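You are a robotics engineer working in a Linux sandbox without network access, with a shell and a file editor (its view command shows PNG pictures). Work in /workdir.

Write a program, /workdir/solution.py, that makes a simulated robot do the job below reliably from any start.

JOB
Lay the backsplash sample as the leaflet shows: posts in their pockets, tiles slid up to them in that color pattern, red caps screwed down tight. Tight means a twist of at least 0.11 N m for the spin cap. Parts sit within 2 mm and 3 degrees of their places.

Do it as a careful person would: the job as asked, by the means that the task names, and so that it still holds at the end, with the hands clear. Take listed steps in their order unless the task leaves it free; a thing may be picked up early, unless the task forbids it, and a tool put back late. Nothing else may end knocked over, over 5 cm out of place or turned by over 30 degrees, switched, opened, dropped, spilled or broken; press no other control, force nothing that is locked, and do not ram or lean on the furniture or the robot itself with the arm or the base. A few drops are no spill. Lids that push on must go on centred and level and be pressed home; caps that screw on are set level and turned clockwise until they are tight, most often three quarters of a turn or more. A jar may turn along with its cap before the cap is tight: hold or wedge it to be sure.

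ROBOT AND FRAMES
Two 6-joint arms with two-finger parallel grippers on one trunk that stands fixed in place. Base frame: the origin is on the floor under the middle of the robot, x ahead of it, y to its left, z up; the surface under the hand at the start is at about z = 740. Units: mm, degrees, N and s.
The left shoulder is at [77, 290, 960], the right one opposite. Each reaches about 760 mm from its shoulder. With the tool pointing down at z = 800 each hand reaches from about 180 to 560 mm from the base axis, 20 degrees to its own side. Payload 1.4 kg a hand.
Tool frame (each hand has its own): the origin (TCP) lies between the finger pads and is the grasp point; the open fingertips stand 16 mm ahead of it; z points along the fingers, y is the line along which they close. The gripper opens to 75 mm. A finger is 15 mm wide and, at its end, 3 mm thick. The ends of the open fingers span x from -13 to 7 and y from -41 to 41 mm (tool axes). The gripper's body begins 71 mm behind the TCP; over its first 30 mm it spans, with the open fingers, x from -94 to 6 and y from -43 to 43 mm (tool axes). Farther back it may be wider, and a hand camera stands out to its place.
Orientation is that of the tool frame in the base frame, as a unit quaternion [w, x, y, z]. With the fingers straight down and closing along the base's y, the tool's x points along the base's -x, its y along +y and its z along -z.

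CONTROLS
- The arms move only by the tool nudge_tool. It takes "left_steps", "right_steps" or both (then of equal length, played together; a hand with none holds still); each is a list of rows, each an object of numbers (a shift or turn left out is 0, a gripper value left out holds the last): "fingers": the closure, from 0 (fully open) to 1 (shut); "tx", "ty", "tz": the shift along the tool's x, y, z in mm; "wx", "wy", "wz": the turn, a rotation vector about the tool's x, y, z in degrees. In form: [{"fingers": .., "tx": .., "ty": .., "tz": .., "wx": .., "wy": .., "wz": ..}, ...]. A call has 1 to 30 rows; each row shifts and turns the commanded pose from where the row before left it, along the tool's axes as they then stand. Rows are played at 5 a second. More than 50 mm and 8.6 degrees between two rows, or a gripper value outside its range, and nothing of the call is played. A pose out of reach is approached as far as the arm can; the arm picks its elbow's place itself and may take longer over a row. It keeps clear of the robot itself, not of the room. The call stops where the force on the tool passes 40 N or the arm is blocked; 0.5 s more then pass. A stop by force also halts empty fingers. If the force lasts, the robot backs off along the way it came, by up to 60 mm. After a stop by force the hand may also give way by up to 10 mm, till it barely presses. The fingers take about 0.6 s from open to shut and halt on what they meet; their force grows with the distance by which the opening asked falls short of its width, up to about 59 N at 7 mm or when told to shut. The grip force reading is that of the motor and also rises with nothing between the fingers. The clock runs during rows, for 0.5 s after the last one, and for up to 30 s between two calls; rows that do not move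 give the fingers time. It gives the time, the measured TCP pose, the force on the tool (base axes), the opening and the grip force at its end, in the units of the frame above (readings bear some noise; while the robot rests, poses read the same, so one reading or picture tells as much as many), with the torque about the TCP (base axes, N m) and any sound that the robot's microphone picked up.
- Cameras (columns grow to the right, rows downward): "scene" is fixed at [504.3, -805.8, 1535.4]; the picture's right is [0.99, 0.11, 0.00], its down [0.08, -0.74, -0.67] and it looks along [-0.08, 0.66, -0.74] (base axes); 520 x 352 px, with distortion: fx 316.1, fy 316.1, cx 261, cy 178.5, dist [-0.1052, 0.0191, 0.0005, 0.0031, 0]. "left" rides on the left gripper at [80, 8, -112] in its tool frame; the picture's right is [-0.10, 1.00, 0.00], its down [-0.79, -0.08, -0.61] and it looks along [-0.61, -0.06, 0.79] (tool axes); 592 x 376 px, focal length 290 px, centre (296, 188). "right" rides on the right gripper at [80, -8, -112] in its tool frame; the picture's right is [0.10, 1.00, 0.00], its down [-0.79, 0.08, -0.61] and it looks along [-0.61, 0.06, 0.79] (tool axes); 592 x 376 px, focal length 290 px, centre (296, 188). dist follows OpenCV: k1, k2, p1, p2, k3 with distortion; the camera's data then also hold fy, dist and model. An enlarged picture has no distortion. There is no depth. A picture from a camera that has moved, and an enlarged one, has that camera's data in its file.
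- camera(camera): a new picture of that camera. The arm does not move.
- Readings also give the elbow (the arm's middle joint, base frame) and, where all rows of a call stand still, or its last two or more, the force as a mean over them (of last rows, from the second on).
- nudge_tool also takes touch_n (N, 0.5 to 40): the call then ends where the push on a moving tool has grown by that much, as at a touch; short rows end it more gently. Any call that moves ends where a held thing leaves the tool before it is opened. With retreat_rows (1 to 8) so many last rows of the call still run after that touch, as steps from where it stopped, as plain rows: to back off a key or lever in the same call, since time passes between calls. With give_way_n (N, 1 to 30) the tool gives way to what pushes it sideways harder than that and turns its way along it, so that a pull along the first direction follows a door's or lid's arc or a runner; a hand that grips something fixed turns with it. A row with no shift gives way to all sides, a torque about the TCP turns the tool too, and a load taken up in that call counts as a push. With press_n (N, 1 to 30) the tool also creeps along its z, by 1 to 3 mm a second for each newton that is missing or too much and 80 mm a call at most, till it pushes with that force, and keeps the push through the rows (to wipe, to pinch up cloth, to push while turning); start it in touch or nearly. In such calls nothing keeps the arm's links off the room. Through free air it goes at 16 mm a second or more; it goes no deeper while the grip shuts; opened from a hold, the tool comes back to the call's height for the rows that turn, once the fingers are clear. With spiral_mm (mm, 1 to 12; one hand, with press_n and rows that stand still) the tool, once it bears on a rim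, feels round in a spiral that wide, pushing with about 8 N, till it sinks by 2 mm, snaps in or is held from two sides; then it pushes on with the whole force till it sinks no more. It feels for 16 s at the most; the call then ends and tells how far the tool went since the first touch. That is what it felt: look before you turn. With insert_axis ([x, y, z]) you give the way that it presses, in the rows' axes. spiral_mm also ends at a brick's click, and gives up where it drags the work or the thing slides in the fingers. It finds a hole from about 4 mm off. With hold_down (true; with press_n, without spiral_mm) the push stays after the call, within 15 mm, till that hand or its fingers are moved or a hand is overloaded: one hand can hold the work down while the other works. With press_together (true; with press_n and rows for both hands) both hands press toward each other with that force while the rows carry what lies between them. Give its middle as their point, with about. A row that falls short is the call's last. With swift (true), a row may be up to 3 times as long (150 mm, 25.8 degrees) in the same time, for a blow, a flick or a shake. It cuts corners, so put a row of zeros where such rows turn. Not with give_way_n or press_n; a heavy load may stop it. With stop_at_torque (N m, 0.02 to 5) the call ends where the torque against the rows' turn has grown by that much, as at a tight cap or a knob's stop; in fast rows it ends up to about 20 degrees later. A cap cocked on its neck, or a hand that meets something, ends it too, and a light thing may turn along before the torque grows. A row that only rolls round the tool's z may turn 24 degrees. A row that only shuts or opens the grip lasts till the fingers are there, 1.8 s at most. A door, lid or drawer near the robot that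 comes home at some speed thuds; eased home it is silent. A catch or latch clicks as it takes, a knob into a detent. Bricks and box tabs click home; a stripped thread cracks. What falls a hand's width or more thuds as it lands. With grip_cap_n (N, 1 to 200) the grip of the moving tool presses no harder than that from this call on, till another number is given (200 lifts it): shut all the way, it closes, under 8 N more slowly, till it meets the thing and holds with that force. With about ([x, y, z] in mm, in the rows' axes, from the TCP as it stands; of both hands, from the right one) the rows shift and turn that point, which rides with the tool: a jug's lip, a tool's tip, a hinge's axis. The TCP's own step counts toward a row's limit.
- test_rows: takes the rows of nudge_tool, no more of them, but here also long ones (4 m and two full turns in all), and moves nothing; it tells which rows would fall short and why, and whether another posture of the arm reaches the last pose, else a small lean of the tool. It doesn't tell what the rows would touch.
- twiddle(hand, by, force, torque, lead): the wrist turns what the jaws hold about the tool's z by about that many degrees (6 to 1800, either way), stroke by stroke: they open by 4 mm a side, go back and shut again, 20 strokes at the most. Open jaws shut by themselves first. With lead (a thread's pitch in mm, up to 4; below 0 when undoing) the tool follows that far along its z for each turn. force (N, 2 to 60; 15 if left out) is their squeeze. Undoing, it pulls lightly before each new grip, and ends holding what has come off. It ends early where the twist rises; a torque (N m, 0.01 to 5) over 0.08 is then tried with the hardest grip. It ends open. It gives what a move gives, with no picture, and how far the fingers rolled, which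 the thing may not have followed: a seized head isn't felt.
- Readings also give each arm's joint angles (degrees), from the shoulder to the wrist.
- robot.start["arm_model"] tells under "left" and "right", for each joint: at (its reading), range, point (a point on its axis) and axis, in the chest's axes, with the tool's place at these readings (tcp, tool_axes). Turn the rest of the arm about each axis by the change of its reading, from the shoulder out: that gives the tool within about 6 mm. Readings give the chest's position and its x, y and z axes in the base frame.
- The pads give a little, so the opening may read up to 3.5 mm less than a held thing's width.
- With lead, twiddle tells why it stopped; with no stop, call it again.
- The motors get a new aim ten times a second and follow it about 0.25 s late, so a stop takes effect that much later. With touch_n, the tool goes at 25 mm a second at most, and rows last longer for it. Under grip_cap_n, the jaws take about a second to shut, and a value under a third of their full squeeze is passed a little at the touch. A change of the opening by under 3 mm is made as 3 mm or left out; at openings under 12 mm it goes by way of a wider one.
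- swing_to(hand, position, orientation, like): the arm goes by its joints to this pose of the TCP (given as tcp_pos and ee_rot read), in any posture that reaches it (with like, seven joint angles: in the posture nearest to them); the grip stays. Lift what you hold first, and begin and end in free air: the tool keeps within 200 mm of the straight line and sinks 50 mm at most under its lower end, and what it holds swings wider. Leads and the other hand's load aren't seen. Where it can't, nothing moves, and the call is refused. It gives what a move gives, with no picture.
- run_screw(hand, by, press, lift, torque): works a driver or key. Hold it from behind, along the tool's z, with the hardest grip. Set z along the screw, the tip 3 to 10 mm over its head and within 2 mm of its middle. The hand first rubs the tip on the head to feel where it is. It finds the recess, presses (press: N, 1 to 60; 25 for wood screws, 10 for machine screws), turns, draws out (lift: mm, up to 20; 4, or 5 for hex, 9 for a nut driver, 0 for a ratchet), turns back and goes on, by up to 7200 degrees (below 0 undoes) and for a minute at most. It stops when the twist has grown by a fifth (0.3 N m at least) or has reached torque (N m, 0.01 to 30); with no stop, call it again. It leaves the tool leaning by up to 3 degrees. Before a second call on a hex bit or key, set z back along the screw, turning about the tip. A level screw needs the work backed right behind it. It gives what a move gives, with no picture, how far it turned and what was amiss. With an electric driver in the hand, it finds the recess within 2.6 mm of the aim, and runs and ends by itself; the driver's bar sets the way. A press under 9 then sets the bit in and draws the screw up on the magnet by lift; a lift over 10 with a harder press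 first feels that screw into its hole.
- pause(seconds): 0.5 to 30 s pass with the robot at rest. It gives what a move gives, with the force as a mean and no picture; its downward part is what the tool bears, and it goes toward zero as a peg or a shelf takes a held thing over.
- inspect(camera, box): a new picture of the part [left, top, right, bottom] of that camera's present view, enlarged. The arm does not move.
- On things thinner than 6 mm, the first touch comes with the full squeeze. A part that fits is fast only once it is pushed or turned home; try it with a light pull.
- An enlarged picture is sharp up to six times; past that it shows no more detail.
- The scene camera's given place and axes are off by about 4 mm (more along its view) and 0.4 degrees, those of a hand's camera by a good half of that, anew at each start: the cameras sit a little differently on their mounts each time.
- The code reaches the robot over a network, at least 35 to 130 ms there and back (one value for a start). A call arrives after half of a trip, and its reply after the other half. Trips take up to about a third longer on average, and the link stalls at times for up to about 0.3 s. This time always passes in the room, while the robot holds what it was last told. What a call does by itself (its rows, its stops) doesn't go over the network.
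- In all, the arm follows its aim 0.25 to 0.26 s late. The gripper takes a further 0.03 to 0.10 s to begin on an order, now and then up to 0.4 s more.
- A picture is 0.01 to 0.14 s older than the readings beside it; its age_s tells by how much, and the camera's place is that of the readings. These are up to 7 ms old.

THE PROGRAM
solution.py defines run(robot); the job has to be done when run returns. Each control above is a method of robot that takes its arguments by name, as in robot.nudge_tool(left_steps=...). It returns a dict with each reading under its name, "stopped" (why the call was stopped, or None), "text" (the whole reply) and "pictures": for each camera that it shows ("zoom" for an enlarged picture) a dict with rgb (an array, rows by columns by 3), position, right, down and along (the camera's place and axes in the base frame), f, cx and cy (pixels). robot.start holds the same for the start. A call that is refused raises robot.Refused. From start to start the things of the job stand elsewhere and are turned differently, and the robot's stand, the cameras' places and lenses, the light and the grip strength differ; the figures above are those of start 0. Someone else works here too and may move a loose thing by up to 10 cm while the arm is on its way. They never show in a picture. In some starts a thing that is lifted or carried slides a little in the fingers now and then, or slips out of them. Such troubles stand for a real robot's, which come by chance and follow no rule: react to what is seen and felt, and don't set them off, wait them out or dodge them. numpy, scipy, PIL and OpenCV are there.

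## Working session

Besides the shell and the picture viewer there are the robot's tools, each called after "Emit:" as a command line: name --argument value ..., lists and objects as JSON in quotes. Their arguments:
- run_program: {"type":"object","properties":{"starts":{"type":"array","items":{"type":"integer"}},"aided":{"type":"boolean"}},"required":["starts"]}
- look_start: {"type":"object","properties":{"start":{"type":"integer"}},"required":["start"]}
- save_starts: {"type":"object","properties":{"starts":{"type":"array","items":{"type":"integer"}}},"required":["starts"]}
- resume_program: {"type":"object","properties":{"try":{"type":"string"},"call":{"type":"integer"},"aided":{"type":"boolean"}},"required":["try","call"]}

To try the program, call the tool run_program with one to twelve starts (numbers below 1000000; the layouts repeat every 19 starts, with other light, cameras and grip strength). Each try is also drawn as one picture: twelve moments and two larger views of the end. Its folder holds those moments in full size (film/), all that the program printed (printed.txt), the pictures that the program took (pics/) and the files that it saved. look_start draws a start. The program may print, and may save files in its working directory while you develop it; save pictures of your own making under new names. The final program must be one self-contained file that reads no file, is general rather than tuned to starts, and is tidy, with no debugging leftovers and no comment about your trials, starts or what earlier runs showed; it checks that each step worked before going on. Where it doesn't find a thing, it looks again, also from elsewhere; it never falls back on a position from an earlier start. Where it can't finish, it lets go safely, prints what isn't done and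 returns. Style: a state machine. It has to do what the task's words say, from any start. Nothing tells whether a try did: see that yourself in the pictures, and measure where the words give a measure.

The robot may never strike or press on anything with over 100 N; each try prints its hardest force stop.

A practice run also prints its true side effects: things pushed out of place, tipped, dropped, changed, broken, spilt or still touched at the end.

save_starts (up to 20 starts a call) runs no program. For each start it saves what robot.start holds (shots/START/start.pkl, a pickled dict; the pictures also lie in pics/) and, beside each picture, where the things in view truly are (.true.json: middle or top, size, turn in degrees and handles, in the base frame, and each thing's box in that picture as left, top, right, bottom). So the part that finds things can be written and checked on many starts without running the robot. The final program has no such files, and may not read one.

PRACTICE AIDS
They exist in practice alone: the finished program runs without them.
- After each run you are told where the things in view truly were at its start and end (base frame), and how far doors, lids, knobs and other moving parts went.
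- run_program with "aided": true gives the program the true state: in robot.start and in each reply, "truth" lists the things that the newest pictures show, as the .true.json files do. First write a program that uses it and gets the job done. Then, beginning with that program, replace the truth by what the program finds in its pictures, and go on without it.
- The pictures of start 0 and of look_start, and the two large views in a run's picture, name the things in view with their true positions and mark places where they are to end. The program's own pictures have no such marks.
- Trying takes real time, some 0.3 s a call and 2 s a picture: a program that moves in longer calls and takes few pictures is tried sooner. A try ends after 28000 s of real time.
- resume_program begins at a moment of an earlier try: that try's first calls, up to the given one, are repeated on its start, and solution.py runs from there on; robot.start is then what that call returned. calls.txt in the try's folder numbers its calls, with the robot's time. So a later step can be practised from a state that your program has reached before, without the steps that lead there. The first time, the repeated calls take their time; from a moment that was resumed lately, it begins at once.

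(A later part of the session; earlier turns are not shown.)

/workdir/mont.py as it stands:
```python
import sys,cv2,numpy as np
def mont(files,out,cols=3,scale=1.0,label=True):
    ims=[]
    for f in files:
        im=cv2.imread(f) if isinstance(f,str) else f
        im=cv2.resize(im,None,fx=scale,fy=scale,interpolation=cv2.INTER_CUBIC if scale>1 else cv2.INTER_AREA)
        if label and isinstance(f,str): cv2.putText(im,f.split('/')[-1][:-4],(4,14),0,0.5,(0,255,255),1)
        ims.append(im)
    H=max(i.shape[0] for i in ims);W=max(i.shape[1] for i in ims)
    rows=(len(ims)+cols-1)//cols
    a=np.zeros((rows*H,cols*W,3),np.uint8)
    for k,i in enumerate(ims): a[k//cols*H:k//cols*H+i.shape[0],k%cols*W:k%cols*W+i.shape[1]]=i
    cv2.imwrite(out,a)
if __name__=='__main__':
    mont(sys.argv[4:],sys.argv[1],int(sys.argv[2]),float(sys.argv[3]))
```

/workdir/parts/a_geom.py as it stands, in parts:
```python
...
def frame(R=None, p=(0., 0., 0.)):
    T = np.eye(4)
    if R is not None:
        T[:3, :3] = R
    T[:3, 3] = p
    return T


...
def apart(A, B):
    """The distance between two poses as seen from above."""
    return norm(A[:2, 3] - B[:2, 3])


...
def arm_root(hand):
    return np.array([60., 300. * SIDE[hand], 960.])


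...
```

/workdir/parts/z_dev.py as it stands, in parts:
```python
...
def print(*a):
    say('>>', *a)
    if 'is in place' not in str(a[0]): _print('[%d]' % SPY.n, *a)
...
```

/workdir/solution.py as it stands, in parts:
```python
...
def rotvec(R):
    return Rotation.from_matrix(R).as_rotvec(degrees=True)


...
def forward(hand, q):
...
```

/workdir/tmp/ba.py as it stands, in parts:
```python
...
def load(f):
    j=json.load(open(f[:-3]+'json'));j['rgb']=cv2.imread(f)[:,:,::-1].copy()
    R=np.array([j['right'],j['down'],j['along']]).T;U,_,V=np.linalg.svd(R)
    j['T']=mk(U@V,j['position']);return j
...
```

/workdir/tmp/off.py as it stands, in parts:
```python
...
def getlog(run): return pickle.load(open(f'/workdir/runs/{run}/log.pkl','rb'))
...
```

```bash
cd /workdir; cat > tmp/f3.py <<'E'
import pickle,numpy as np,sys
sys.path.insert(0,'/workdir')
from solution import *
np.set_printoptions(precision=2,suppress=True,linewidth=220)
F=np.array([.25,.92,.38,.27,.35,.31])
for r in('020_start4','020_start10'):
    out=pickle.load(open(f'/workdir/runs/{r}/fine.pkl','rb'))
    for name in('mid','far'):
      for mode in('nudge','swing','slow'):
        R=[];rad=[]
        for e in out:
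            if e['tag']==(name,mode):
                s=np.sign(e['c']-e['q0']);A=forward('right',e['c']-s*F);B=forward('right',e['q'])
                R.append(np.r_[B[:3,3]-A[:3,3],rotvec(B[:3,:3]@A[:3,:3].T)])
        R=np.array(R);print(r,name,mode,'mean',R.mean(0),'sd',R.std(0))
    for e in out:
        if e['tag'][0]=='drift':
            s=np.sign(e['c']-e['q0']);A=forward('right',e['c']-s*F);B=forward('right',e['q'])
            print(e['tag'],np.r_[B[:3,3]-A[:3,3],rotvec(B[:3,:3]@A[:3,:3].T)])
E
python3 tmp/f3.py; cat tmp/lagv.py; cat parts/z_dev.py
```

```text
020_start4 mid nudge mean [-0.3  -0.23 -0.76  0.04  0.17  0.  ] sd [1.08 0.85 1.66 0.11 0.26 0.13]
020_start4 mid swing mean [-0.67 -0.02 -0.75 -0.05  0.16  0.04] sd [1.03 0.7  1.05 0.14 0.28 0.17]
020_start4 mid slow mean [-0.55  0.23 -1.09  0.06  0.09 -0.06] sd [0.88 0.49 0.98 0.13 0.26 0.12]
020_start4 far nudge mean [-0.29 -0.39 -0.54 -0.02  0.09  0.05] sd [1.07 0.69 2.17 0.14 0.28 0.17]
020_start4 far swing mean [-0.16  0.16 -0.27  0.01  0.07  0.05] sd [1.13 0.79 2.07 0.12 0.36 0.16]
020_start4 far slow mean [-0.47  0.1  -0.55  0.01  0.18  0.04] sd [1.28 0.62 1.95 0.11 0.35 0.13]
('drift', 0, 1) [-0.64 -0.95 -2.92 -0.17  0.32 -0.13]
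('drift', 0, -1) [-0.42 -1.3  -1.3   0.18  0.05  0.01]
('drift', 1, 1) [-1.74 -1.05 -1.22 -0.17  0.44 -0.13]
('drift', 1, -1) [-1.22 -0.3   1.    0.17 -0.17  0.01]
('drift', 2, 1) [-3.54 -1.25 -0.72 -0.06  0.44 -0.12]
('drift', 2, -1) [-2.02 -0.6   0.7   0.06  0.17  0.  ]
('drift', 3, 1) [-3.44  0.15  0.08 -0.18  0.44 -0.01]
('drift', 3, -1) [-2.72 -0.7   1.6   0.28  0.05  0.14]
('drift', 4, 1) [-4.24  0.55 -0.32 -0.15  0.56 -0.35]
('drift', 4, -1) [-3.72  0.7   2.7  -0.04  0.06 -0.12]
('drift', 9, 1) [-1.14  0.75 -0.32 -0.17  0.09 -0.13]
('drift', 9, -1) [-1.22 -0.4  -1.9   0.07  0.17 -0.11]
020_start10 mid nudge mean [-0.59 -0.08 -0.91 -0.05  0.18  0.  ] sd [1.13 0.54 1.58 0.11 0.31 0.13]
020_start10 mid swing mean [-0.57 -0.14 -0.57 -0.08  0.11  0.03] sd [0.9  0.58 1.27 0.13 0.3  0.18]
020_start10 mid slow mean [-0.8  -0.23 -1.   -0.04  0.15  0.  ] sd [1.23 0.56 1.18 0.11 0.3  0.14]
020_start10 far nudge mean [-0.76  0.25 -0.51 -0.06  0.15  0.05] sd [1.07 0.85 1.6  0.17 0.26 0.13]
020_start10 far swing mean [-0.37  0.   -0.97 -0.01  0.15 -0.01] sd [0.99 0.85 1.37 0.1  0.27 0.14]
020_start10 far slow mean [-0.77  0.13 -0.9  -0.05  0.18  0.03] sd [1.12 0.62 2.2  0.12 0.32 0.13]
('drift', 0, 1) [-1.44  0.05 -1.02 -0.06  0.32 -0.12]
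('drift', 0, -1) [-0.42 -1.1   0.1   0.18  0.05  0.01]
('drift', 1, 1) [-1.54 -0.15 -1.12 -0.27  0.2  -0.25]
('drift', 1, -1) [-0.22 -0.6   0.2  -0.03 -0.06 -0.23]
('drift', 2, 1) [-2.54  0.45 -0.62  0.03  0.44  0.24]
('drift', 2, -1) [-2.12 -1.6  -1.2  -0.04  0.29 -0.12]
('drift', 3, 1) [-3.24  0.75 -0.62 -0.07  0.44 -0.  ]
('drift', 3, -1) [-2.82 -0.1   0.7  -0.05  0.06 -0.01]
('drift', 4, 1) [-3.64  0.15 -0.02 -0.07  0.56 -0.  ]
('drift', 4, -1) [-2.42  0.3   1.9   0.07  0.17 -0.11]
('drift', 9, 1) [-0.94  0.25 -1.42 -0.07  0.2   0.11]
('drift', 9, -1) [-0.62 -0.5   0.2   0.06  0.17  0.  ]
from off import *
np.set_printoptions(precision=1)
L=getlog(sys.argv[1]);h=sys.argv[2];a,b,st=map(int,sys.argv[3:6])
sw=[l['n'] for l in L['log'] if l['name']=='swing_to' and l['args']['hand']==h];print('swings',sw)
M=[m for m in L['moves'] if m['hand']==h and a<=m['n']<=b and m['learn']]
for m in M[::st]: print(m['n'],'q',m['q'][1:4],'dq',(m['q']-m['q0'])[:5],'cmd-q',(m['cmd']-m['q'])[:5],'miss',m['miss'][:3])


# ---- development harness
import pickle, os, sys, time, traceback, copy
np.set_printoptions(precision=1, suppress=True, linewidth=200)
LOGF = []
class Spy:
    def __init__(s, robot):
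        s.robot = robot; s.start = robot.start; s.Refused = robot.Refused; s.log = []; s.t = robot.start.get('t', 0); s.n = 0
    def __getattr__(s, name):
        if name.startswith('__'): raise AttributeError(name)
        def f(**k):
            s.n += 1
            r = getattr(s.robot, name)(**k); s.t = r.get('t', s.t)
            s.log.append(dict(n=s.n, name=name, args=k, r={a: b for a, b in r.items() if a != 'pictures'}))
            extra = {a: b for a, b in r.items() if not a.startswith(('left', 'right', 'chest')) and a not in ('t', 'text', 'pictures', 'truth', 'stopped')}
            extra = {a: b for a, b in extra.items() if name == 'nudge_tool' or name == 'swing_to'}
            extra.update({a: b for a, b in r.items() if 'out of reach' in a})
            if extra or r.get('stopped'): say('!!', name, extra, r.get('stopped'))
            return r
        return f
    def __reduce__(s): return (get_spy, ())
def get_spy(): return SPY
FITS = []
_fit = fit
def fit(shape, views, guess, spread, reaches=(6, 3, 1.5, 1), covers=(), masks=None):
    r = _fit(shape, views, guess, spread, reaches, covers, masks)
    kind = [k for k, v in SHAPES.items() if v is shape]
    FITS.append(dict(kind=kind[0] if kind else None, guess=guess, spread=spread, reaches=reaches, covers=list(covers), res=r.__dict__,
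                     views=[dict(n=v.n, hand=v.arm.hand, q=v.q, gap=v.gap, tool=v.tool, mount=v.arm.mount.copy(), f=v.f) for v in views]))
    return r
_view_init = View.__init__
def _vi(self, picture, arm):
    _view_init(self, picture, arm); self.n = SPY.n
    cv2.imwrite('v%03d.png' % self.n if self.n else 'v000%s.png' % arm.hand, np.asarray(picture['rgb'])[:, :, ::-1])
    VIEWS[self.n] = dict(f=self.f, centre=self.centre, hand=arm.hand, q=self.q, gap=self.gap, tool=self.tool, mount=arm.mount.copy())
View.__init__ = _vi
VIEWS = {}; MOVES = []; SNAPS = {}
_glide = Arm.glide
def _gl(self, poses, *a, **k):
    q0 = self.q; _glide(self, poses, *a, **k)
    MOVES.append(dict(n=SPY.n, hand=self.hand, q0=q0, q=self.q, goal=self.joints_for(poses[-1]), cmd=inverse(self.hand, self.aim), miss=self.miss(poses[-1]), learn=k.get('learn', True)))
Arm.glide = _gl
def say(*a): LOGF.append(' '.join(['[%d %.0fs]' % (SPY.n, SPY.t)] + ['%.2f' % x if isinstance(x, float) else str(x) for x in a]))
_print = print
def print(*a):
    say('>>', *a)
    if 'is in place' not in str(a[0]): _print('[%d]' % SPY.n, *a)
def lastfit(): r = FITS[-1]['res']; return 's%.2f l%.0f' % (r['support'], r['length'])
def wrapm(name, after=None, before=None):
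    old = getattr(Job, name)
    def f(self, *a, **k):
        if before: before(self, *a)
        r = old(self, *a, **k)
        if after: after(self, r, *a)
        return r
    setattr(Job, name, f)
def dumps(job):
    def enc(o):
        if isinstance(o, Arm): return ('Arm', o.hand)
        if isinstance(o, (Thing, Route, Slot)): return (type(o).__name__, id(o), {k: enc(v) for k, v in o.__dict__.items()})
        if isinstance(o, (list, set)): return (type(o).__name__, [enc(x) for x in o])
        if isinstance(o, dict): return ('dict', [(enc(k), enc(v)) for k, v in o.items()])
        return ('raw', copy.deepcopy(o))
    return dict(job={k: enc(v) for k, v in job.__dict__.items() if k not in ('robot', 'calibration', 'arms', 'survey')}, cal=copy.deepcopy(job.calibration.__dict__),
                arms=[copy.deepcopy({k: v for k, v in a.__dict__.items() if k not in ('robot', 'calibration', 'first_view', 'blind')}) for a in job.arms],
                pic=[(a.first_view.f, a.first_view.centre) for a in job.arms])
def loads(S, robot):
    job = Job.__new__(Job); job.robot = robot; job.calibration = Calibration(); job.calibration.__dict__.update(S['cal']); job.arms = []; seen = {}
    for d, (f, c) in zip(S['arms'], S['pic']):
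        a = Arm.__new__(Arm); a.__dict__.update(d); a.robot, a.calibration, a.blind = robot, job.calibration, {}
        a.first_view = View(dict(rgb=np.zeros((376, 592, 3), np.uint8), f=f, cx=c[0], cy=c[1]), a); job.arms.append(a)
    def dec(e):
        if e[0] == 'Arm': return [a for a in job.arms if a.hand == e[1]][0]
        if e[0] in ('Thing', 'Route', 'Slot'):
            if e[1] not in seen: seen[e[1]] = globals()[e[0]](**{k: dec(v) for k, v in e[2].items()})
            return seen[e[1]]
        if e[0] in ('list', 'set'): return {'list': list, 'set': set}[e[0]](dec(x) for x in e[1])
        if e[0] == 'dict': return {dec(k): dec(v) for k, v in e[1]}
        return e[1]
    job.__dict__.update({k: dec(v) for k, v in S['job'].items()})
    return job
for st in State:
    def bef(self, st=st):
        SNAPS.setdefault(SPY.n, (st.name, dumps(self)))
        if st is not State.PLAN: say(st.name, self.arm.hand)
    wrapm(st.name.lower(), before=bef)
def descr(job, r):
    ro = job.route
    if r is State.APPROACH:
        g = ro.grip
        say('route', ro.slot, 'from', ro.thing.pose[:3, 3], 'cost', float(ro.cost), 'draw %d' % ro.draw if ro.draw else '%s grip %s pitch %.0f %s' % (ro.arm.hand, g[:3, 3], np.degrees(np.arcsin(g[2, 0])), 'ASIDE' * ro.aside))
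wrapm('plan', descr)
wrapm('survey', lambda j, r: say('board', j.board[:2, 3], yaw_of(j.board), [(t.kind[:7], *np.int32(t.pose[:3, 3]).tolist(), int(t.credit)) for t in j.loose()], 'rest', [(t.kind[:7], *np.int32(t.pose[:2, 3]).tolist(), int(t.credit)) for t in j.sightings if t not in j.loose()]))
wrapm('track', lambda j, r, t, *a: say(' track', t.kind[:7], None if r is None else twist(inv(t.pose) @ r), *['s%.2f l%.0f' % (f['res']['support'], f['res']['length']) for f in FITS[-12:] if f['views'][0]['n'] == SPY.n]))
wrapm('locate_board', lambda j, r, *a: say(' board', twist(inv(j.board) @ r), lastfit()))
wrapm('measure', lambda j, r, slot, *e: say(' MEASURE', slot, None if r is None else twist(inv(slot.home) @ r)))
_fs = find_shove
def find_shove(*a):
    r = _fs(*a); say(' shove', r[0].hand, r[1], 'tilt', 180 - tilt_of(r[2])); return r
_fk = find_strokes
def find_strokes(*a):
    r = _fk(*a); say(' strokes', r[0].hand, 'tilt', 180 - tilt_of(r[1]), r[2], r[3]); return r
def dump():
    pickle.dump(dict(log=SPY.log, fits=FITS, views=VIEWS, moves=MOVES), open('log.pkl', 'wb')); pickle.dump(SNAPS, open('snaps.pkl', 'wb'))
    open('log.txt', 'w').write('\n'.join(LOGF) + '\n')
def report(truth):
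    b = [t for t in truth if 'backer' in t['name']][0]; B = flat(*b['centre'][:2], BOARD_TOP, b['yaw']); out = []
    for t in truth:
        k = {'leveling post': 'post', 'spin cap': 'cap'}.get(t['name'], t['name'])
        if k not in SHAPES: continue
        p = apply(inv(B), t['centre']); s = min((s for s in SLOTS if s.kind == k), key=lambda s: norm(s.home[:2, 3] - p[:2]))
        out.append('%s %.1f %.1f z%.1f %s' % (str(s)[:14], *(p[:2] - s.home[:2, 3]), p[2], '' if k == 'cap' else 'y%.1f' % wrap(t['yaw'] - b['yaw'], 180)))
    say('TRUTH', '; '.join(out)); _print('; '.join(out))
def run(robot):
    global SPY
    SPY = Spy(robot)
    try:
        if robot.start.get('t', 0) > 0.5:
            name, n = open('/workdir/tmp/resume.txt').read().split(); SPY.n = int(n)
            st, S = pickle.load(open(f'/workdir/runs/{name}/snaps.pkl', 'rb'))[int(n)]
            job = loads(S, SPY); first = [getattr(job, st.lower())]; survey = job.survey
            job.survey = lambda: (first.pop() if first else survey)()
            if st == 'SURVEY': job.survey = survey
            job.run()
        else: Job(SPY).run()
        if 'truth' in robot.start: report(SPY.camera(camera='scene')['truth'])
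    except Exception: say(traceback.format_exc()); traceback.print_exc(file=sys.stdout)
    finally: dump()
```

```bash
cd /workdir/tmp; cat off.py; cat > f4.py <<'E'
from off import *
import glob
np.set_printoptions(precision=2,suppress=True,linewidth=200)
rows={j:[] for j in range(6)}
for r in sorted(glob.glob('/workdir/runs/01[57]_*')):
    L=getlog(r.split('/')[-1]);M=[m for m in L['moves'] if m['learn'] and m['cmd'] is not None]
    for a,b in zip(M,M[1:]):
        if a['hand']!=b['hand'] or b['n']-a['n']>2: continue
        reach=apart(forward(b['hand'],b['q']),frame(p=arm_root(b['hand'])))
        for j in range(6):
            da,db=(a['q']-a['q0'])[j],(b['q']-b['q0'])[j]
            la,lb=(a['cmd']-a['q'])[j],(b['cmd']-b['q'])[j]
            if abs(da)>0.2 and abs(db)>0.2 and da*db<0 and abs(da)<15 and abs(db)<15: rows[j].append((reach,(la-lb)*np.sign(da)/2,b['hand']=='left'))
for j in range(6):
    R=np.array(rows[j]);print('joint',j+1,end=' ')
    for lo,hi in((150,300),(300,380),(380,450),(450,500),(500,600)):
        m=(R[:,0]>lo)&(R[:,0]<=hi)
        if m.sum(): print('| %d-%d n%d %.2f±%.2f'%(lo,hi,m.sum(),np.median(R[m,1]),R[m,1].std()),end=' ')
    print()
E
python3 f4.py
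```

```text
import sys,json,glob,pickle,os
sys.path.insert(0,'/workdir')
from mont import mont
for p in ('a_geom','b_shapes','c_vision','d_robot','e_plan','f_job'): exec(open(f'/workdir/parts/{p}.py').read())
np.set_printoptions(precision=2,suppress=True,linewidth=190)
def reading_pose(r,h):
    q=r[h+'_ee_rot']; return frame(Rotation.from_quat([q[1],q[2],q[3],q[0]]).as_matrix(),r[h+'_tcp_pos'])
def loadpic(f):
    j=json.load(open(f[:-3]+'json'));j['rgb']=cv2.imread(f)[:,:,::-1].copy()
    R=np.array([j['right'],j['down'],j['along']]).T;U,_,V=np.linalg.svd(R)
    j['T']=frame(U@V,j['position']);return j
class FakeArm:
    def __init__(s,h,cal=None): s.hand=h;s.cal=cal;s.mount=None
    def true_pose(s,q): return forward(s.hand,q+(joint_error(q,s.cal.state[s.cal.TERMS[s.hand]]) if s.cal else 0))
def oldrun(run):
    log=pickle.load(open(run+'/log.pkl','rb'));cal=Calibration();arms={h:FakeArm(h,cal) for h in SIDE};views=[];truth={}
    files=[f for f in sorted(glob.glob(run+'/pics/*.png')) if '/000_' not in f];k=0
    for l in log:
        for t in l['r'].get('truth',[]): truth[(t['name'],tuple(t['centre']))]=t
        if 'left_tcp_pos' in l['r']: r=l['r']
        if l['name'] in('camera','inspect'):
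            f=files[k];k+=1;h=l['args']['camera']
            if h=='scene': continue
            j=loadpic(f);a=arms[h];a.q=inverse(h,reading_pose(r,h));a.gap=r[h+'_finger_gap']
            if a.mount is None: a.mount=inv(reading_pose(r,h))@j['T']
            v=View(j,a);v.file=f;v.given=inv(reading_pose(r,h))@j['T'];views.append(v)
    return arms,views,list(truth.values())
def draw(view,items,im=None,mask=True):
    if im is None:
        im=np.uint8(view.rgb[:,:,::-1]).copy()
        if mask: cv2.drawContours(im,cv2.findContours(view.hidden(),cv2.RETR_LIST,cv2.CHAIN_APPROX_NONE)[0],-1,(255,0,255),1)
    for kind,f in items:
        sh=SHAPES[kind];T=inv(view.camera)@f.pose
        for c in sh.contours:
            P,n=trace(c,T,view,sh.spacing*1.3);S=apply(T,P)
            for u in view.project(S[S[:,2]>30]):
                if 0<=u[0]<im.shape[1] and 0<=u[1]<im.shape[0]: im[int(u[1]):int(u[1])+1+(view.f>400),int(u[0]):int(u[0])+1+(view.f>400)]=(0,0,255) if kind!="cap" else (255,255,0)
        u=view.project(T[:3,3]);cv2.putText(im,'%s %.2f'%(kind[:7],f.support),(int(u[0])-20,int(u[1])),0,.4,(0,0,0),1)
    return im
def startview(run,h,arm):
    st=pickle.load(open(run+'/start.pkl','rb')) if os.path.exists(run+'/start.pkl') else pickle.load(open('/workdir/shots/0/start.pkl','rb'))
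    j=loadpic(f'{run}/pics/000_{h}.png');T=reading_pose(st,h);arm.q=inverse(h,T);arm.gap=st[h+'_finger_gap'];arm.mount=inv(T)@j['T'];arm.mount[:3,3]=(80,8*SIDE[h],-112)
    v=View(j,arm);f=fit(finger_shape(v.gap),[v],v.tool,(2,2,2,.25,.25,.25),(6,4,2,1),masks=[np.zeros((376,592),np.uint8)])
    arm.mount=inv(f.pose)@v.camera;return f
class Frozen:
    def __init__(s,d): s.d=d;s.hand=d['hand'];s.mount=d['mount'];s.q=d['q'];s.gap=d['gap']
    def true_pose(s,q): return s.d['tool']
def getlog(run): return pickle.load(open(f'/workdir/runs/{run}/log.pkl','rb'))
def getview(run,n,L=None,d=None):
    L=L or getlog(run);v=L['views'][n]
    return View(dict(rgb=cv2.imread(f'/workdir/runs/{run}/v{n:03d}.png')[:,:,::-1].copy(),f=v['f'],cx=v['centre'][0],cy=v['centre'][1]),Frozen(d or v))
def overlay(run,n,L=None,last=2):
    L=L or getlog(run);F=[f for f in L['fits'] if f['kind'] and any(v['n']==n for v in f['views'])];im=None
    best={}
    for f in F: best[(f['kind'],tuple(np.round(f['res']['pose'][:2,3]/25)))]=f
    for f in best.values():
        v=getview(run,n,L,[v for v in f['views'] if v['n']==n][0]);im=draw(v,[(f['kind'],Fit(**f['res']))],im)
    if im is None: im=draw(getview(run,n,L),[])
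    cv2.putText(im,f'{run[4:]} {n}',(4,14),0,.5,(0,255,255),1);return im
joint 1 | 150-300 n13 0.14±0.06 | 300-380 n44 0.12±0.05 | 380-450 n48 0.13±0.05 | 450-500 n29 0.12±0.04 | 500-600 n99 0.10±0.03 
joint 2 | 150-300 n8 0.59±0.07 | 300-380 n16 -0.02±0.42 | 380-450 n10 0.74±0.37 | 450-500 n15 0.79±0.30 | 500-600 n38 0.64±0.48 
joint 3 | 150-300 n12 0.31±0.19 | 300-380 n38 0.17±0.29 | 380-450 n28 0.25±0.25 | 450-500 n56 0.21±0.26 | 500-600 n146 0.07±0.36 
joint 4 | 150-300 n14 0.14±0.18 | 300-380 n34 0.09±0.18 | 380-450 n33 0.08±0.18 | 450-500 n90 0.03±0.20 | 500-600 n139 -0.00±0.25 
joint 5 | 150-300 n18 0.25±0.08 | 300-380 n22 0.34±0.11 | 380-450 n20 0.23±0.11 | 450-500 n13 0.25±0.08 | 500-600 n22 0.18±0.10 
joint 6 | 150-300 n11 0.21±0.14 | 300-380 n19 0.22±0.10 | 380-450 n18 0.14±0.11 | 450-500 n11 0.26±0.09 | 500-600 n26 0.14±0.09 
```

```bash
cd /workdir; grep -n "stays" runs/01[57]*/log.txt; cat > tmp/f5.py <<'E'
from off import *
np.set_printoptions(precision=1,suppress=True,linewidth=220)
L=getlog(sys.argv[1]);a,b=map(int,sys.argv[2:4])
print('swings',[(l['n'],l['args']['hand'][0]) for l in L['log'] if l['name']=='swing_to'])
for m in L['moves']:
    if a<=m['n']<=b: print(m['n'],m['hand'][0],int(m['learn']),'q',m['q'][1:4],'want',(m['goal']-m['q0'])[:5],'dq',(m['q']-m['q0'])[:5],'cmd-q',(m['cmd']-m['q'])[:5],'miss',m['miss'][:3])
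E
```

```text
runs/017_start10/log.txt:94:[201 281s] >> Setback in DRAW_NEARER: the left hand stays 7 mm from its aim.
runs/017_start10/log.txt:218:[428 588s] >> Setback in PUT: the right hand stays 11 mm from its aim.
runs/017_start10/log.txt:247:[486 655s] >> Setback in GRASP: the right hand stays 7 mm from its aim.
runs/017_start4/log.txt:217:[435 615s] >> Setback in PUT: the right hand stays 8 mm from its aim.
runs/017_start4/log.txt:222:[445 625s] >> Setback in PUT: the right hand stays 7 mm from its aim.
runs/017_start4/log.txt:258:[558 810s] >> Setback in SCREW: the right hand stays 9 mm from its aim.
```

```bash
cd /workdir/tmp; python3 f5.py 017_start10 195 201; python3 f5.py 017_start10 410 428; python3 f5.py 017_start10 478 486; python3 f5.py 017_start4 420 445;  python3 f5.py 017_start4 535 558
```

```text
swings [(1, 'l'), (9, 'r'), (204, 'l'), (431, 'r'), (491, 'r')]
197 l 1 q [69.7 48.6 27.6] want [ 0.1  0.2  2.4 -2.7 -0.1] dq [ 0.1  0.4  1.9 -1.7 -0.1] cmd-q [ 0.2  0.6  0.8 -1.2  0. ] miss [ 1.9 -0.8  1.2]
198 l 1 q [69.7 49.1 26.6] want [-0.  -0.2  0.5 -1.  -0. ] dq [-0.  -0.   0.5 -1.   0.1] cmd-q [ 0.  -1.3  0.5 -0.6 -0.1] miss [ 0.7 -0.6  2. ]
199 l 1 q [70.3 50.  24.3] want [ 0.   1.   0.3 -1.6 -0.1] dq [-0.   0.6  0.9 -2.3 -0.1] cmd-q [ 0.   1.1 -0.1  0.1 -0. ] miss [-0.9  0.5 -2. ]
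200 l 1 q [70.9 49.7 24.7] want [ 0.   0.4 -0.6  0.7 -0. ] dq [ 0.   0.6 -0.3  0.4 -0.1] cmd-q [ 0.   0.7 -0.8  0.5  0. ] miss [ 1.  -0.4  3.2]
201 l 1 q [70.7 48.1 25.8] want [-0.  -0.2 -0.3  0.3  0. ] dq [-0.  -0.2 -1.6  1.1  0. ] cmd-q [ 0.  -1.2  0.6 -0.4  0. ] miss [-3.3  0.9 -6.3]
swings [(1, 'l'), (9, 'r'), (204, 'l'), (431, 'r'), (491, 'r')]
410 r 1 q [69.2 48.7 59.8] want [ 0.1  3.3 -1.  -1.4  0.5] dq [-0.1  3.2 -0.6 -1.7  0.2] cmd-q [ 0.2  1.1 -1.1 -0.   0.5] miss [0.9 2.4 0. ]
411 r 1 q [69.3 48.6 59.7] want [ 0.2  0.1 -0.3  0.3  0.4] dq [ 0.1  0.  -0.1 -0.1  0. ] cmd-q [ 0.3  1.1 -1.2  0.7  0.5] miss [-0.1  1.3  0.2]
412 r 1 q [69.3 48.6 59.5] want [ 0.   0.  -0.3  0.4  0.3] dq [-0.1  0.  -0.  -0.2  0. ] cmd-q [ 0.1  1.1 -1.2  0.9  0.4] miss [-0.5  2.4  0.3]
413 r 1 q [69.3 48.7 59.5] want [ 0.2  0.  -0.3  0.6  0.3] dq [ 0.1 -0.   0.1  0.1  0.1] cmd-q [ 0.3  1.1 -1.3  0.8  0.4] miss [-0.1  0.9  0.7]
419 r 1 q [74.8 35.2 63.6] want [ 0.5  5.3 -8.5  3.9 -0.7] dq [ 0.6  4.7 -6.   2.4 -1.4] cmd-q [ 0.1  1.7 -3.5  1.8  0.2] miss [3.3 1.3 7. ]
420 r 1 q [75.8 33.3 64.8] want [-0.1  0.6 -2.6  1.5  0.7] dq [-0.3  1.1 -1.9  1.2  0.2] cmd-q [-0.1  0.9 -1.8  1.   0.7] miss [2.1 3.8 8.1]
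421 r 1 q [75.4 33.1 65.4] want [ 0.2 -0.4 -0.7  0.3  0.6] dq [ 0.2 -0.4 -0.2  0.6 -0.1] cmd-q [ 0.1 -0.8 -1.6  0.5  0.8] miss [2.7 1.7 3.5]
422 r 1 q [75.4 32.7 64.5] want [-0.1 -0.  -0.4 -0.3  0.7] dq [-0.2 -0.1 -0.3 -0.8 -0. ] cmd-q [-0.1  0.2 -1.3  0.4  0.8] miss [-2.7  2.6  1.1]
425 r 1 q [76.5 31.  66.3] want [ 0.1  1.9 -3.9  2.7  0.8] dq [ 0.2  1.2 -1.7  1.8  0. ] cmd-q [ 0.1  1.8 -3.4  1.6  0.9] miss [3.1 1.2 4.6]
426 r 1 q [76.9 30.9 66.3] want [-0.1  0.7 -2.2  1.   0.8] dq [-0.3  0.4 -0.1  0.   0.1] cmd-q [-0.1  1.8 -3.3  1.7  0.8] miss [3.2 3.5 7.5]
427 r 1 q [78.8 26.9 69. ] want [ 0.1  0.3 -2.1  0.9  0.7] dq [ 0.2  1.9 -4.   2.6 -0.1] cmd-q [ 0.1  0.   0.7 -0.9  0.9] miss [3.7 1.5 7.2]
428 r 1 q [77.2 30.7 66.9] want [-0.1 -1.6  1.9 -1.7  0.7] dq [-0.3 -1.6  3.8 -2.1  0.1] cmd-q [-0.1 -0.7 -1.6  0.3  0.7] miss [5.  4.3 9.3]
swings [(1, 'l'), (9, 'r'), (204, 'l'), (431, 'r'), (491, 'r')]
481 r 1 q [64.1 48.6 64.7] want [-1.   0.6  8.1 -9.2  1.4] dq [-1.   0.9  7.8 -9.   1.3] cmd-q [-0.3  0.5  0.4 -0.4  0.7] miss [-0.4 -0.4  0.9]
483 r 1 q [64.9 51.2 61.2] want [-0.1  1.2  3.3 -4.6  0.2] dq [-0.1  0.8  2.6 -3.6  0.3] cmd-q [-0.   1.2  0.9 -1.3  0.1] miss [-0.6 -0.3 -6.9]
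484 r 1 q [64.8 51.4 60.9] want [ 0.   0.5  0.6 -1.  -0.1] dq [-0.  -0.1  0.3 -0.3  0.1] cmd-q [ 0.   1.5  1.  -1.4 -0.3] miss [-0.6 -0.3 -6.8]
485 r 1 q [64.8 51.4 61. ] want [ 0.   0.6  0.4 -0.8 -0.2] dq [ 0. -0. -0.  0. -0.] cmd-q [-0.   1.5  1.  -1.5 -0.3] miss [-0.6 -0.5 -7. ]
486 r 1 q [64.7 51.7 60.8] want [ 0.   0.6  0.4 -0.8 -0.2] dq [-0.  -0.1  0.2 -0.2  0.1] cmd-q [ 0.   1.7  0.7 -1.2 -0.4] miss [-0.6 -0.6 -7. ]
swings [(1, 'l'), (9, 'r'), (438, 'r'), (448, 'r'), (563, 'r')]
420 r 1 q [60.5 55.9 62.5] want [ 0.1  1.3  7.  -8.8 -0.5] dq [ 0.2  1.1  7.9 -8.9 -0.5] cmd-q [-0.   1.3 -0.3 -0.1 -0.2] miss [ 3.5 -1.7  2.5]
421 r 1 q [60.6 55.7 62.8] want [-0.1  0.1 -0.9  0.1  0. ] dq [-0.2  0.1 -0.2  0.4  0.1] cmd-q [-0.2  1.3 -1.6  0.5 -0. ] miss [ 4.2 -0.1  1.9]
423 r 1 q [62.7 57.5 59. ] want [ 0.1  2.2  0.9 -3.8  0. ] dq [ 0.   2.1  1.9 -3.9  0.1] cmd-q [-0.1  1.3 -0.7 -0.1  0.1] miss [ 4.5 -0.7  3.2]
424 r 1 q [62.9 57.2 59.2] want [ 0.1  0.1 -1.   0.1 -0. ] dq [ 0.1  0.2 -0.3  0.3 -0. ] cmd-q [ 0.   1.1 -1.6  0.5  0.1] miss [ 4.6 -1.8  3.4]
425 r 1 q [62.7 57.2 58.6] want [-0.1 -0.1 -0.7 -0.2  0. ] dq [-0.2 -0.1  0.  -0.7  0. ] cmd-q [-0.2 -0.6 -1.7  0.4  0.1] miss [1.5 0.8 2.4]
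426 r 1 q [62.9 56.8 59.3] want [ 0.1  0.1 -0.7  0.5 -0. ] dq [ 0.1  0.1 -0.5  0.8 -0. ] cmd-q [ 0.1  1.1 -1.2  0.4  0.1] miss [ 2.3 -0.6  1.4]
432 r 1 q [59.8 61.3 59.9] want [ 0.4  0.1  2.5 -3.7  0.3] dq [ 0.2  1.4  1.1 -2.6  0.5] cmd-q [ 0.3 -0.1  1.6 -1.2  0.2] miss [1.  1.3 4.6]
433 r 1 q [59.4 62.4 58.9] want [ 0.2 -1.3  1.4 -1.1 -0.2] dq [ 0.1 -0.4  1.  -1.  -0.3] cmd-q [ 0.2 -1.6  1.1 -0.6 -0.2] miss [0.8 1.6 6. ]
434 r 1 q [58.8 62.9 59. ] want [ 0.1 -1.   0.4 -0.1  0.1] dq [ 0.  -0.6  0.6  0.1  0. ] cmd-q [ 0.1 -1.5  0.7 -0.2  0.1] miss [2.2 2.  3.2]
435 r 1 q [58.6 61.5 58.6] want [ 0.1 -0.3 -0.2 -0.2  0.1] dq [-0.  -0.1 -1.4 -0.4  0. ] cmd-q [ 0.2 -1.5  0.1 -0.4  0.1] miss [-6.3 -3.  -3.1]
437 r 1 q [55.8 56.1 67.4] want [-0.  -3.1 -5.4  8.6  0. ] dq [-0.2 -2.9 -5.4  8.8  0.1] cmd-q [ 0.1 -1.5 -0.6  0.3 -0.1] miss [0.7 2.1 2. ]
442 r 1 q [57.9 65.6 56.4] want [ 0.3  0.   3.5 -5.6 -0.4] dq [ 0.2  0.4  4.4 -6.  -0.1] cmd-q [ 0.2  0.8 -0.1 -0.  -0.5] miss [4.  2.4 7.1]
443 r 1 q [57.7 65.2 57. ] want [ 0.1 -0.4 -0.9  0.4 -0.3] dq [ 0.1 -0.3 -0.4  0.5 -0.1] cmd-q [ 0.1 -1.5 -1.1  0.3 -0.5] miss [3.6 1.3 3.2]
444 r 1 q [57.4 64.3 57. ] want [-0.  -0.1 -0.6 -0.1 -0.2] dq [-0.2 -0.3 -0.9 -0.   0. ] cmd-q [ 0.  -1.3 -0.5 -0.  -0.5] miss [-2.2 -0.5 -2.5]
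445 r 1 q [57.9 65.4 56.5] want [ 0.2  0.2  0.4 -0.1 -0.3] dq [ 0.1  0.5  1.1 -0.4 -0. ] cmd-q [ 0.2  0.9 -0.4  0.4 -0.5] miss [3.4 2.  5.8]
swings [(1, 'l'), (9, 'r'), (438, 'r'), (448, 'r'), (563, 'r')]
535 r 1 q [63.1 50.1 65.7] want [ 2.8 -0.7  1.3  0.8 20.1] dq [ 2.6  0.1  0.1  1.2 20.1] cmd-q [ 0.  -0.8  0.8 -0.   0.1] miss [-1.8  1.   2. ]
536 r 1 q [63.  50.1 65.6] want [ 0.2 -0.8  1.1 -0.4 -0. ] dq [ 0.1 -0.1  0.  -0.1 -0. ] cmd-q [ 0.2 -1.4  1.4 -0.7  0.1] miss [-2.4  0.4  1.2]
537 r 1 q [63.  50.1 65.5] want [ 0.1 -0.7  1.1 -0.3  0. ] dq [-0.   0.  -0.  -0.1  0.1] cmd-q [ 0.2 -1.4  1.4 -0.5  0. ] miss [-2.7  0.1  1.4]
538 r 1 q [63.2 49.8 65.7] want [ 0.1 -0.7  1.1 -0.2 -0. ] dq [ 0.1  0.2 -0.3  0.2 -0.1] cmd-q [ 0.1 -1.6  1.7 -0.7  0.1] miss [-2.6 -0.5  1.6]
540 r 0 q [63.2 50.1 57.2] want [-0.7  0.   0.7 -9.7 -4.6] dq [-0.9  0.6 -0.8 -8.  -4.8] cmd-q [-0.2 -0.6  1.1 -2.  -0. ] miss [ 0.7  2.6 -1.7]
541 r 0 q [63.1 50.6 56. ] want [-1.3 -0.5  1.5 -2.4 -9.7] dq [-1.3 -0.1  0.4 -1.1 -9.6] cmd-q [-0.3 -0.4  0.7 -1.1 -0.3] miss [ 1.1  1.1 -1.4]
542 r 0 q [63.  50.6 64.1] want [-0.8 -0.5  1.2  7.  -5.9] dq [-0.8 -0.1 -0.   8.1 -5.7] cmd-q [-0.1 -0.4  0.9 -0.9 -0.4] miss [ 0.1 -0.2 -1.7]
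545 r 1 q [63.2 49.9 65.2] want [ 2.9 -0.7  1.   0.8 20.1] dq [ 2.7  0.1 -0.5  0.9 20.1] cmd-q [-0.  -0.9  1.2  0.   0.1] miss [-4.3 -0.   0.6]
546 r 1 q [63.4 49.5 65.6] want [ 0.1 -0.8  1.5 -0.1  0. ] dq [ 0.1  0.1 -0.3  0.4  0. ] cmd-q [ 0.1 -1.6  2.1 -0.9  0.1] miss [-3.9 -1.   0.1]
547 r 1 q [63.3 49.7 65.5] want [ 0.  -1.   1.8 -0.5 -0. ] dq [-0.1 -0.1  0.2 -0.1  0. ] cmd-q [-0.  -1.6  1.9 -0.8  0.1] miss [-4.1 -0.1  0.3]
548 r 1 q [63.1 50.  65.2] want [ 0.1 -0.9  1.7 -0.5 -0. ] dq [ 0.2 -0.2  0.3 -0.3 -0. ] cmd-q [ 0.  -1.4  1.6 -0.5  0.1] miss [-3.8 -1.7  0.3]
550 r 0 q [63.1 50.5 56.7] want [ -0.7  -0.6   2.3 -10.9  -4.7] dq [-0.9 -0.2  1.  -9.5 -4.7] cmd-q [-0.3 -0.4  1.2 -1.8 -0.1] miss [-0.1  1.4 -2.6]
551 r 0 q [63.2 50.4 55.9] want [-1.3 -0.3  1.3 -2.1 -9.9] dq [-1.4  0.1 -0.  -0.8 -9.8] cmd-q [-0.3 -0.4  1.3 -1.2 -0.3] miss [-0.3  0.8 -2.7]
552 r 0 q [63.3 50.2 64.1] want [-0.7 -0.5  1.5  6.9 -5.9] dq [-0.7  0.1 -0.2  8.2 -5.8] cmd-q [-0.2 -0.6  1.6 -1.2 -0.3] miss [-0.5 -0.5 -2.7]
555 r 1 q [64.1 50.1 64.8] want [ 2.8 -1.7  3.1 -0.2 20.3] dq [ 2.7 -0.1  1.7 -0.2 20.4] cmd-q [-0.1 -1.7  1.4  0.1 -0. ] miss [-2.5 -0.5  7.5]
556 r 1 q [64.2 50.2 64.9] want [ 0.1 -1.6  1.5  0.  -0.1] dq [0.1 0.  0.1 0.1 0. ] cmd-q [ 0.1 -2.3  2.1 -0.3 -0.1] miss [-0.9 -1.   8.4]
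557 r 1 q [64.1 50.2 64.9] want [-0.  -1.7  1.3 -0.1 -0.1] dq [-0.1 -0.   0.  -0.   0. ] cmd-q [-0.1 -2.3  2.  -0.5 -0.3] miss [-0.9  0.2  8.4]
558 r 1 q [64.  50.5 64.9] want [ 0.1 -1.6  1.3 -0.1 -0.1] dq [ 0.1 -0.1  0.3  0.   0. ] cmd-q [ 0.1 -2.2  1.8 -0.3 -0.4] miss [ 0.2 -0.6  8.5]
```

```bash
cd /workdir; grep -n -A7 "DRAW_NEARER" runs/017_start*/log.txt | cut -c1-220 | head -90; cat parts/b_shapes.py
```

```text
runs/017_start10/log.txt:91:[194 270s] DRAW_NEARER left
runs/017_start10/log.txt-92-[194 270s]  shove left 0.00 tilt 32.00
runs/017_start10/log.txt-93-[196 276s]  track white l [ 1.5  2.  -1.  -0.7  0.2  0.1] s0.99 l270
runs/017_start10/log.txt:94:[201 281s] >> Setback in DRAW_NEARER: the left hand stays 7 mm from its aim.
runs/017_start10/log.txt-95-[201 281s] RECOVER left
runs/017_start10/log.txt-96-[204 285s] route rear right white long tile from [641.1 188.7 750.5] cost 8.11 draw 90
runs/017_start10/log.txt-97-[204 285s] APPROACH left
runs/017_start10/log.txt:98:[206 289s] DRAW_NEARER left
runs/017_start10/log.txt-99-[206 289s]  shove left 0.00 tilt 32.00
runs/017_start10/log.txt-100-[208 293s]  track white l [ 2.5  0.2  1.2 -0.1 -0.   1.1] s0.95 l237
runs/017_start10/log.txt-101-[214 303s] route rear right white long tile from [550.6 198.5 751.4] cost 2.93 left grip [-45.1   0.   18.8] pitch -18 
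runs/017_start10/log.txt-102-[214 303s] APPROACH left
runs/017_start10/log.txt-103-[216 307s] >> No white long tile is where it was seen.
runs/017_start10/log.txt-104-[216 307s] route rear right white long tile from [623.  191.9 749.8] cost 7.65 draw 60
runs/017_start10/log.txt-105-[216 307s] APPROACH left
runs/017_start10/log.txt:106:[218 311s] DRAW_NEARER left
runs/017_start10/log.txt-107-[218 311s]  shove left 0.00 tilt 32.00
runs/017_start10/log.txt-108-[220 314s]  track white l [ 2.8  0.5  2.  -0.1 -0.   1.1] s0.95 l240
runs/017_start10/log.txt-109-[226 324s] route rear right white long tile from [561.5 195.3 752.2] cost 3.22 left grip [-45.1   0.   18.8] pitch -18 
runs/017_start10/log.txt-110-[226 324s] APPROACH left
runs/017_start10/log.txt-111-[228 327s] GRASP left
runs/017_start10/log.txt-112-[230 329s]  track white l [ 3.  -2.2 -1.6 -0.1 -0.1 -0.2] s0.98 l387
runs/017_start10/log.txt-113-[235 336s] PUT left
--
runs/017_start10/log.txt:206:[395 538s] DRAW_NEARER right
runs/017_start10/log.txt-207-[395 538s]  shove right 0.00 tilt 24.00
runs/017_start10/log.txt-208-[397 543s]  track green l [-0.7 -0.2 -2.6  0.2  0.5 -0. ] s1.00 l261
runs/017_start10/log.txt-209-[405 554s] route front middle green long tile from [ 544.9 -466.6  752. ] cost 4.98 right grip [-11.    0.   17.4] pitch 17 
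runs/017_start10/log.txt-210-[405 554s] APPROACH right
runs/017_start10/log.txt-211-[407 562s] GRASP right
runs/017_start10/log.txt-212-[409 564s]  track green l [ 1.8  0.6 -1.5  0.8 -0.8  0. ] s0.99 l381
runs/017_start10/log.txt-213-[414 571s] PUT right
--
runs/017_start17/log.txt:76:[172 253s] DRAW_NEARER left
runs/017_start17/log.txt-77-[172 253s]  shove left 0.00 tilt 24.00
runs/017_start17/log.txt-78-[174 258s]  track white l [-1.4 -0.2  2.4 -0.   0.8 -0.5] s0.98 l264
runs/017_start17/log.txt-79-[182 269s] route rear right white long tile from [545.3 262.1 754. ] cost 8.42 left grip [-10.8   0.   17.7] pitch 0 ASIDE
runs/017_start17/log.txt-80-[182 269s] APPROACH left
runs/017_start17/log.txt-81-[184 273s] GRASP left
runs/017_start17/log.txt-82-[187 276s]  track white l [ 0.5  0.1  0.3 -0.  -0.7 -0. ] s0.97 l381
runs/017_start17/log.txt-83-[190 280s] PUT left
--
runs/017_start4/log.txt:78:[166 220s] DRAW_NEARER left
runs/017_start4/log.txt-79-[166 220s]  shove left 0.00 tilt 24.00
runs/017_start4/log.txt-80-[168 224s]  track white l [-1.   1.8 -0.2 -0.3  0.2 -0.2] s1.00 l258
runs/017_start4/log.txt-81-[175 235s] route rear right white long tile from [552.3 248.4 752.3] cost 12.10 left grip [-10.8   0.   17.7] pitch 0 ASIDE
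runs/017_start4/log.txt-82-[175 235s] APPROACH left
runs/017_start4/log.txt-83-[177 239s] >> No white long tile is where it was seen.
runs/017_start4/log.txt-84-[177 239s] route rear right white long tile from [595.2 239.  751.6] cost 16.08 draw 45
runs/017_start4/log.txt-85-[177 239s] APPROACH left
runs/017_start4/log.txt:86:[179 243s] DRAW_NEARER left
runs/017_start4/log.txt-87-[179 243s]  shove left 0.00 tilt 16.00
runs/017_start4/log.txt-88-[181 249s]  track white l [ 1.3  1.3  1.4 -0.   0.3  0.2] s1.00 l246
runs/017_start4/log.txt-89-[189 260s] route rear right white long tile from [551.7 250.6 753.1] cost 11.95 left grip [-10.8   0.   17.7] pitch 0 ASIDE
runs/017_start4/log.txt-90-[189 260s] APPROACH left
runs/017_start4/log.txt-91-[192 268s] GRASP left
runs/017_start4/log.txt-92-[195 271s]  track white l [-0.4 -0.  -0.3  0.2 -0.  -0. ] s1.00 l393
runs/017_start4/log.txt-93-[200 278s] PUT left
--
runs/017_start4/log.txt:199:[392 541s] DRAW_NEARER right
runs/017_start4/log.txt-200-[392 541s]  shove right 0.00 tilt 24.00
runs/017_start4/log.txt-201-[394 546s]  track green l [ 0.5 -0.9  2.   0.   0.4  0.1] s1.00 l255
runs/017_start4/log.txt-202-[402 558s] route front middle green long tile from [ 544.7 -398.7  754.6] cost 0.00 right grip [-10.8   0.   17.7] pitch 0 
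runs/017_start4/log.txt-203-[402 558s] APPROACH right
runs/017_start4/log.txt-204-[404 561s] >> No green long tile is where it was seen.
runs/017_start4/log.txt-205-[404 561s] route front middle green long tile from [ 587.9 -398.3  753.3] cost 4.12 draw 45
runs/017_start4/log.txt-206-[404 561s] APPROACH right
runs/017_start4/log.txt:207:[406 565s] DRAW_NEARER right
runs/017_start4/log.txt-208-[406 565s]  shove right 0.00 tilt 16.00
runs/017_start4/log.txt-209-[408 571s]  track green l [-1.8  1.6  0.6  0.  -0.3 -0.3] s0.94 l231
runs/017_start4/log.txt-210-[416 582s] route front middle green long tile from [ 542.7 -400.2  753.8] cost 0.01 right grip [-10.8   0.   17.7] pitch 0 
runs/017_start4/log.txt-211-[416 582s] APPROACH right
runs/017_start4/log.txt-212-[419 590s] GRASP right
runs/017_start4/log.txt-213-[422 593s]  track green l [-0.1  0.3 -0.2 -0.1  0.1 -0.1] s0.93 l360
runs/017_start4/log.txt-214-[427 600s] PUT right
--
runs/017_start9/log.txt:64:[129 177s] DRAW_NEARER left
runs/017_start9/log.txt-65-[129 177s]  shove left 0.00 tilt 16.00
runs/017_start9/log.txt-66-[131 182s]  track white l [-1.3 -0.1 -0.4 -0.2  0.1 -0.4] s1.00 l255
runs/017_start9/log.txt-67-[138 191s] route rear right white long tile from [557.5 320.9 752.2] cost 14.24 left grip [-10.8   0.   17.7] pitch 0 ASIDE
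runs/017_start9/log.txt-68-[138 191s] APPROACH left
runs/017_start9/log.txt-69-[140 195s] GRASP left
runs/017_start9/log.txt-70-[143 198s]  track white l [-0.8  1.1 -1.5  0.2 -0.  -0.1] s0.99 l381
runs/017_start9/log.txt-71-[148 204s] PUT left

# ---------------------------------------------------------------- what the things look like

TABLE, BOARD_TOP = 740., 754.
BOARD_SIZE = (370., 200.)
PITCH = 76.4
TILE_WIDTH, TILE_HEIGHT, GLAZE = 50., 8., 2.5
POCKET, POCKET_DEPTH = (35.4, 45.4), 3.5
FOOT, FOOT_HEIGHT, STEM_RADIUS, POST_HEIGHT = (34., 44.), 3., 4.5, 35.5
FLANGE_RADIUS, KNOB_RADIUS, BORE_RADIUS, CAP_HEIGHT = 19., 12.6, 5., 29.
FINGERTIP = 16.3


def share(rgb, weights):
    return rgb @ np.float32(weights) / (rgb.sum(-1) + 24)


def red(rgb):
    return 2.5 * np.clip(share(rgb, (1, -2, 1)), 0.05, 0.33)


def green(rgb):
    return 5 * share(rgb, (-1, 1, 0))


def blue(rgb):
    return 2 * share(rgb, (-1, 0, 1))


def yellow(rgb):
    return 3 * np.minimum(share(rgb, (1, 0, -1)), share(rgb, (0, 1.25, -1.25)))


def pale(rgb):
    return rgb[..., 2] / (rgb[..., 2].mean(-1, keepdims=True) + 25)


def dark(rgb):
    return -np.log(rgb.mean(-1) + 25)


def hollow(rgb):
    return -np.log(rgb[..., 0] + 25)


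@dataclass
class Contour:
    """A line to look for: the tone is higher inside a face or a solid, left of an edge, or along a ridge."""
    form: str
    vertices: np.ndarray
    tone: object
    wall: float = 0.


@dataclass
class Shape:
    """A thing's contours and convex solids, in a frame on the middle of its underside (the board's: its top)."""
    contours: list
    solids: list
    spacing: float
    size: tuple


def tile_shape(length, tone):
    glaze = block(length - 0.5, TILE_WIDTH - 0.5, TILE_HEIGHT - GLAZE, TILE_HEIGHT - 0.3)
    return Shape([Contour('solid', glaze, tone)], [block(length, TILE_WIDTH, 0, TILE_HEIGHT)], 3., (length, TILE_WIDTH))


def rib(a, b):
    return Contour('ridge', np.array([[*a, 2.], [*b, 2.]]), yellow)


def board_shape():
    contours = [rib((-54, 0), (54, 0)), rib((0, 5), (0, 60)), Contour('face', rectangle(*BOARD_SIZE, 0), pale)]
    for s in (-1, 1):
        contours += [rib((s * 2 * PITCH, -60), (s * 2 * PITCH, -5)), rib((s * 2 * PITCH, 5), (s * 2 * PITCH, 60)),
                     rib((s * PITCH, -28), (s * PITCH, -60)), rib((s * 99, 0), (s * 147, 0)),
                     Contour('face', rectangle(*POCKET, 0, x=s * PITCH), dark)]
    return Shape(contours, [], 4., BOARD_SIZE)


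SHAPES = {
    'board': board_shape(),
    'post': Shape([Contour('face', rectangle(FOOT[0] - 0.4, FOOT[1] - 0.4, FOOT_HEIGHT), pale, wall=FOOT_HEIGHT)],
                  [block(*FOOT, 0, FOOT_HEIGHT), drum(STEM_RADIUS + 0.5, FOOT_HEIGHT, POST_HEIGHT)], 1.5, FOOT),
    'cap': Shape([Contour('solid', drum(FLANGE_RADIUS, 0, 3), red),
                  Contour('solid', drum(KNOB_RADIUS, 8, CAP_HEIGHT), red),
                  Contour('face', circle(BORE_RADIUS, CAP_HEIGHT), hollow)],
                 [drum(FLANGE_RADIUS, 0, 3), drum(KNOB_RADIUS, 3, CAP_HEIGHT)], 1.5, (38., 38.)),
    'green long tile': tile_shape(150., green),
    'white long tile': tile_shape(150., pale),
    'white half tile': tile_shape(74., pale),
    'blue half tile': tile_shape(74., blue),
}


def finger_shape(gap):
    """The outline of the two fingers as the hand's camera sees it, in the tool frame."""
    line = np.array([(4.06, 26.2, -50), (4.84, 8.63, -10.6), (5.86, 2.36, 16), (4.91, 0, 16), (-6.74, 0, 14.3),
                     (-20.75, 0, -6), (-38.84, 0, -35)]) + (0, gap / 2, 0)
    return Shape([Contour('edge', line, dark), Contour('edge', line[::-1] * (1, -1, 1), dark)], [], 1., (0., 0.))


def gripper_solids(gap):
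    """Convex pieces, in the tool frame, that together cover the gripper."""
    tip = [(6, 0, 16.2), (6, 2.5, 16.2), (-7, 0, 14.5), (-7, 3, 14.5)]
    knee = [(5, 0, -10.6), (5, 8.7, -10.6), (-24, 0, -10.6), (-24, 5, -10.6)]
    root = [(5, 0, -69), (4.2, 26.5, -50), (4.2, 26.5, -69), (-50, 0, -42), (-50, 10, -50), (-60, 0, -69), (-60, 20, -69)]
    fingers = [(np.array(piece) + (0, gap / 2, 0)) * (1, s, 1) for s in (-1, 1) for piece in (tip + knee, knee + root)]
    return fingers + [block(100, 92, -100, -69) + (-44, 0, 0)]
```

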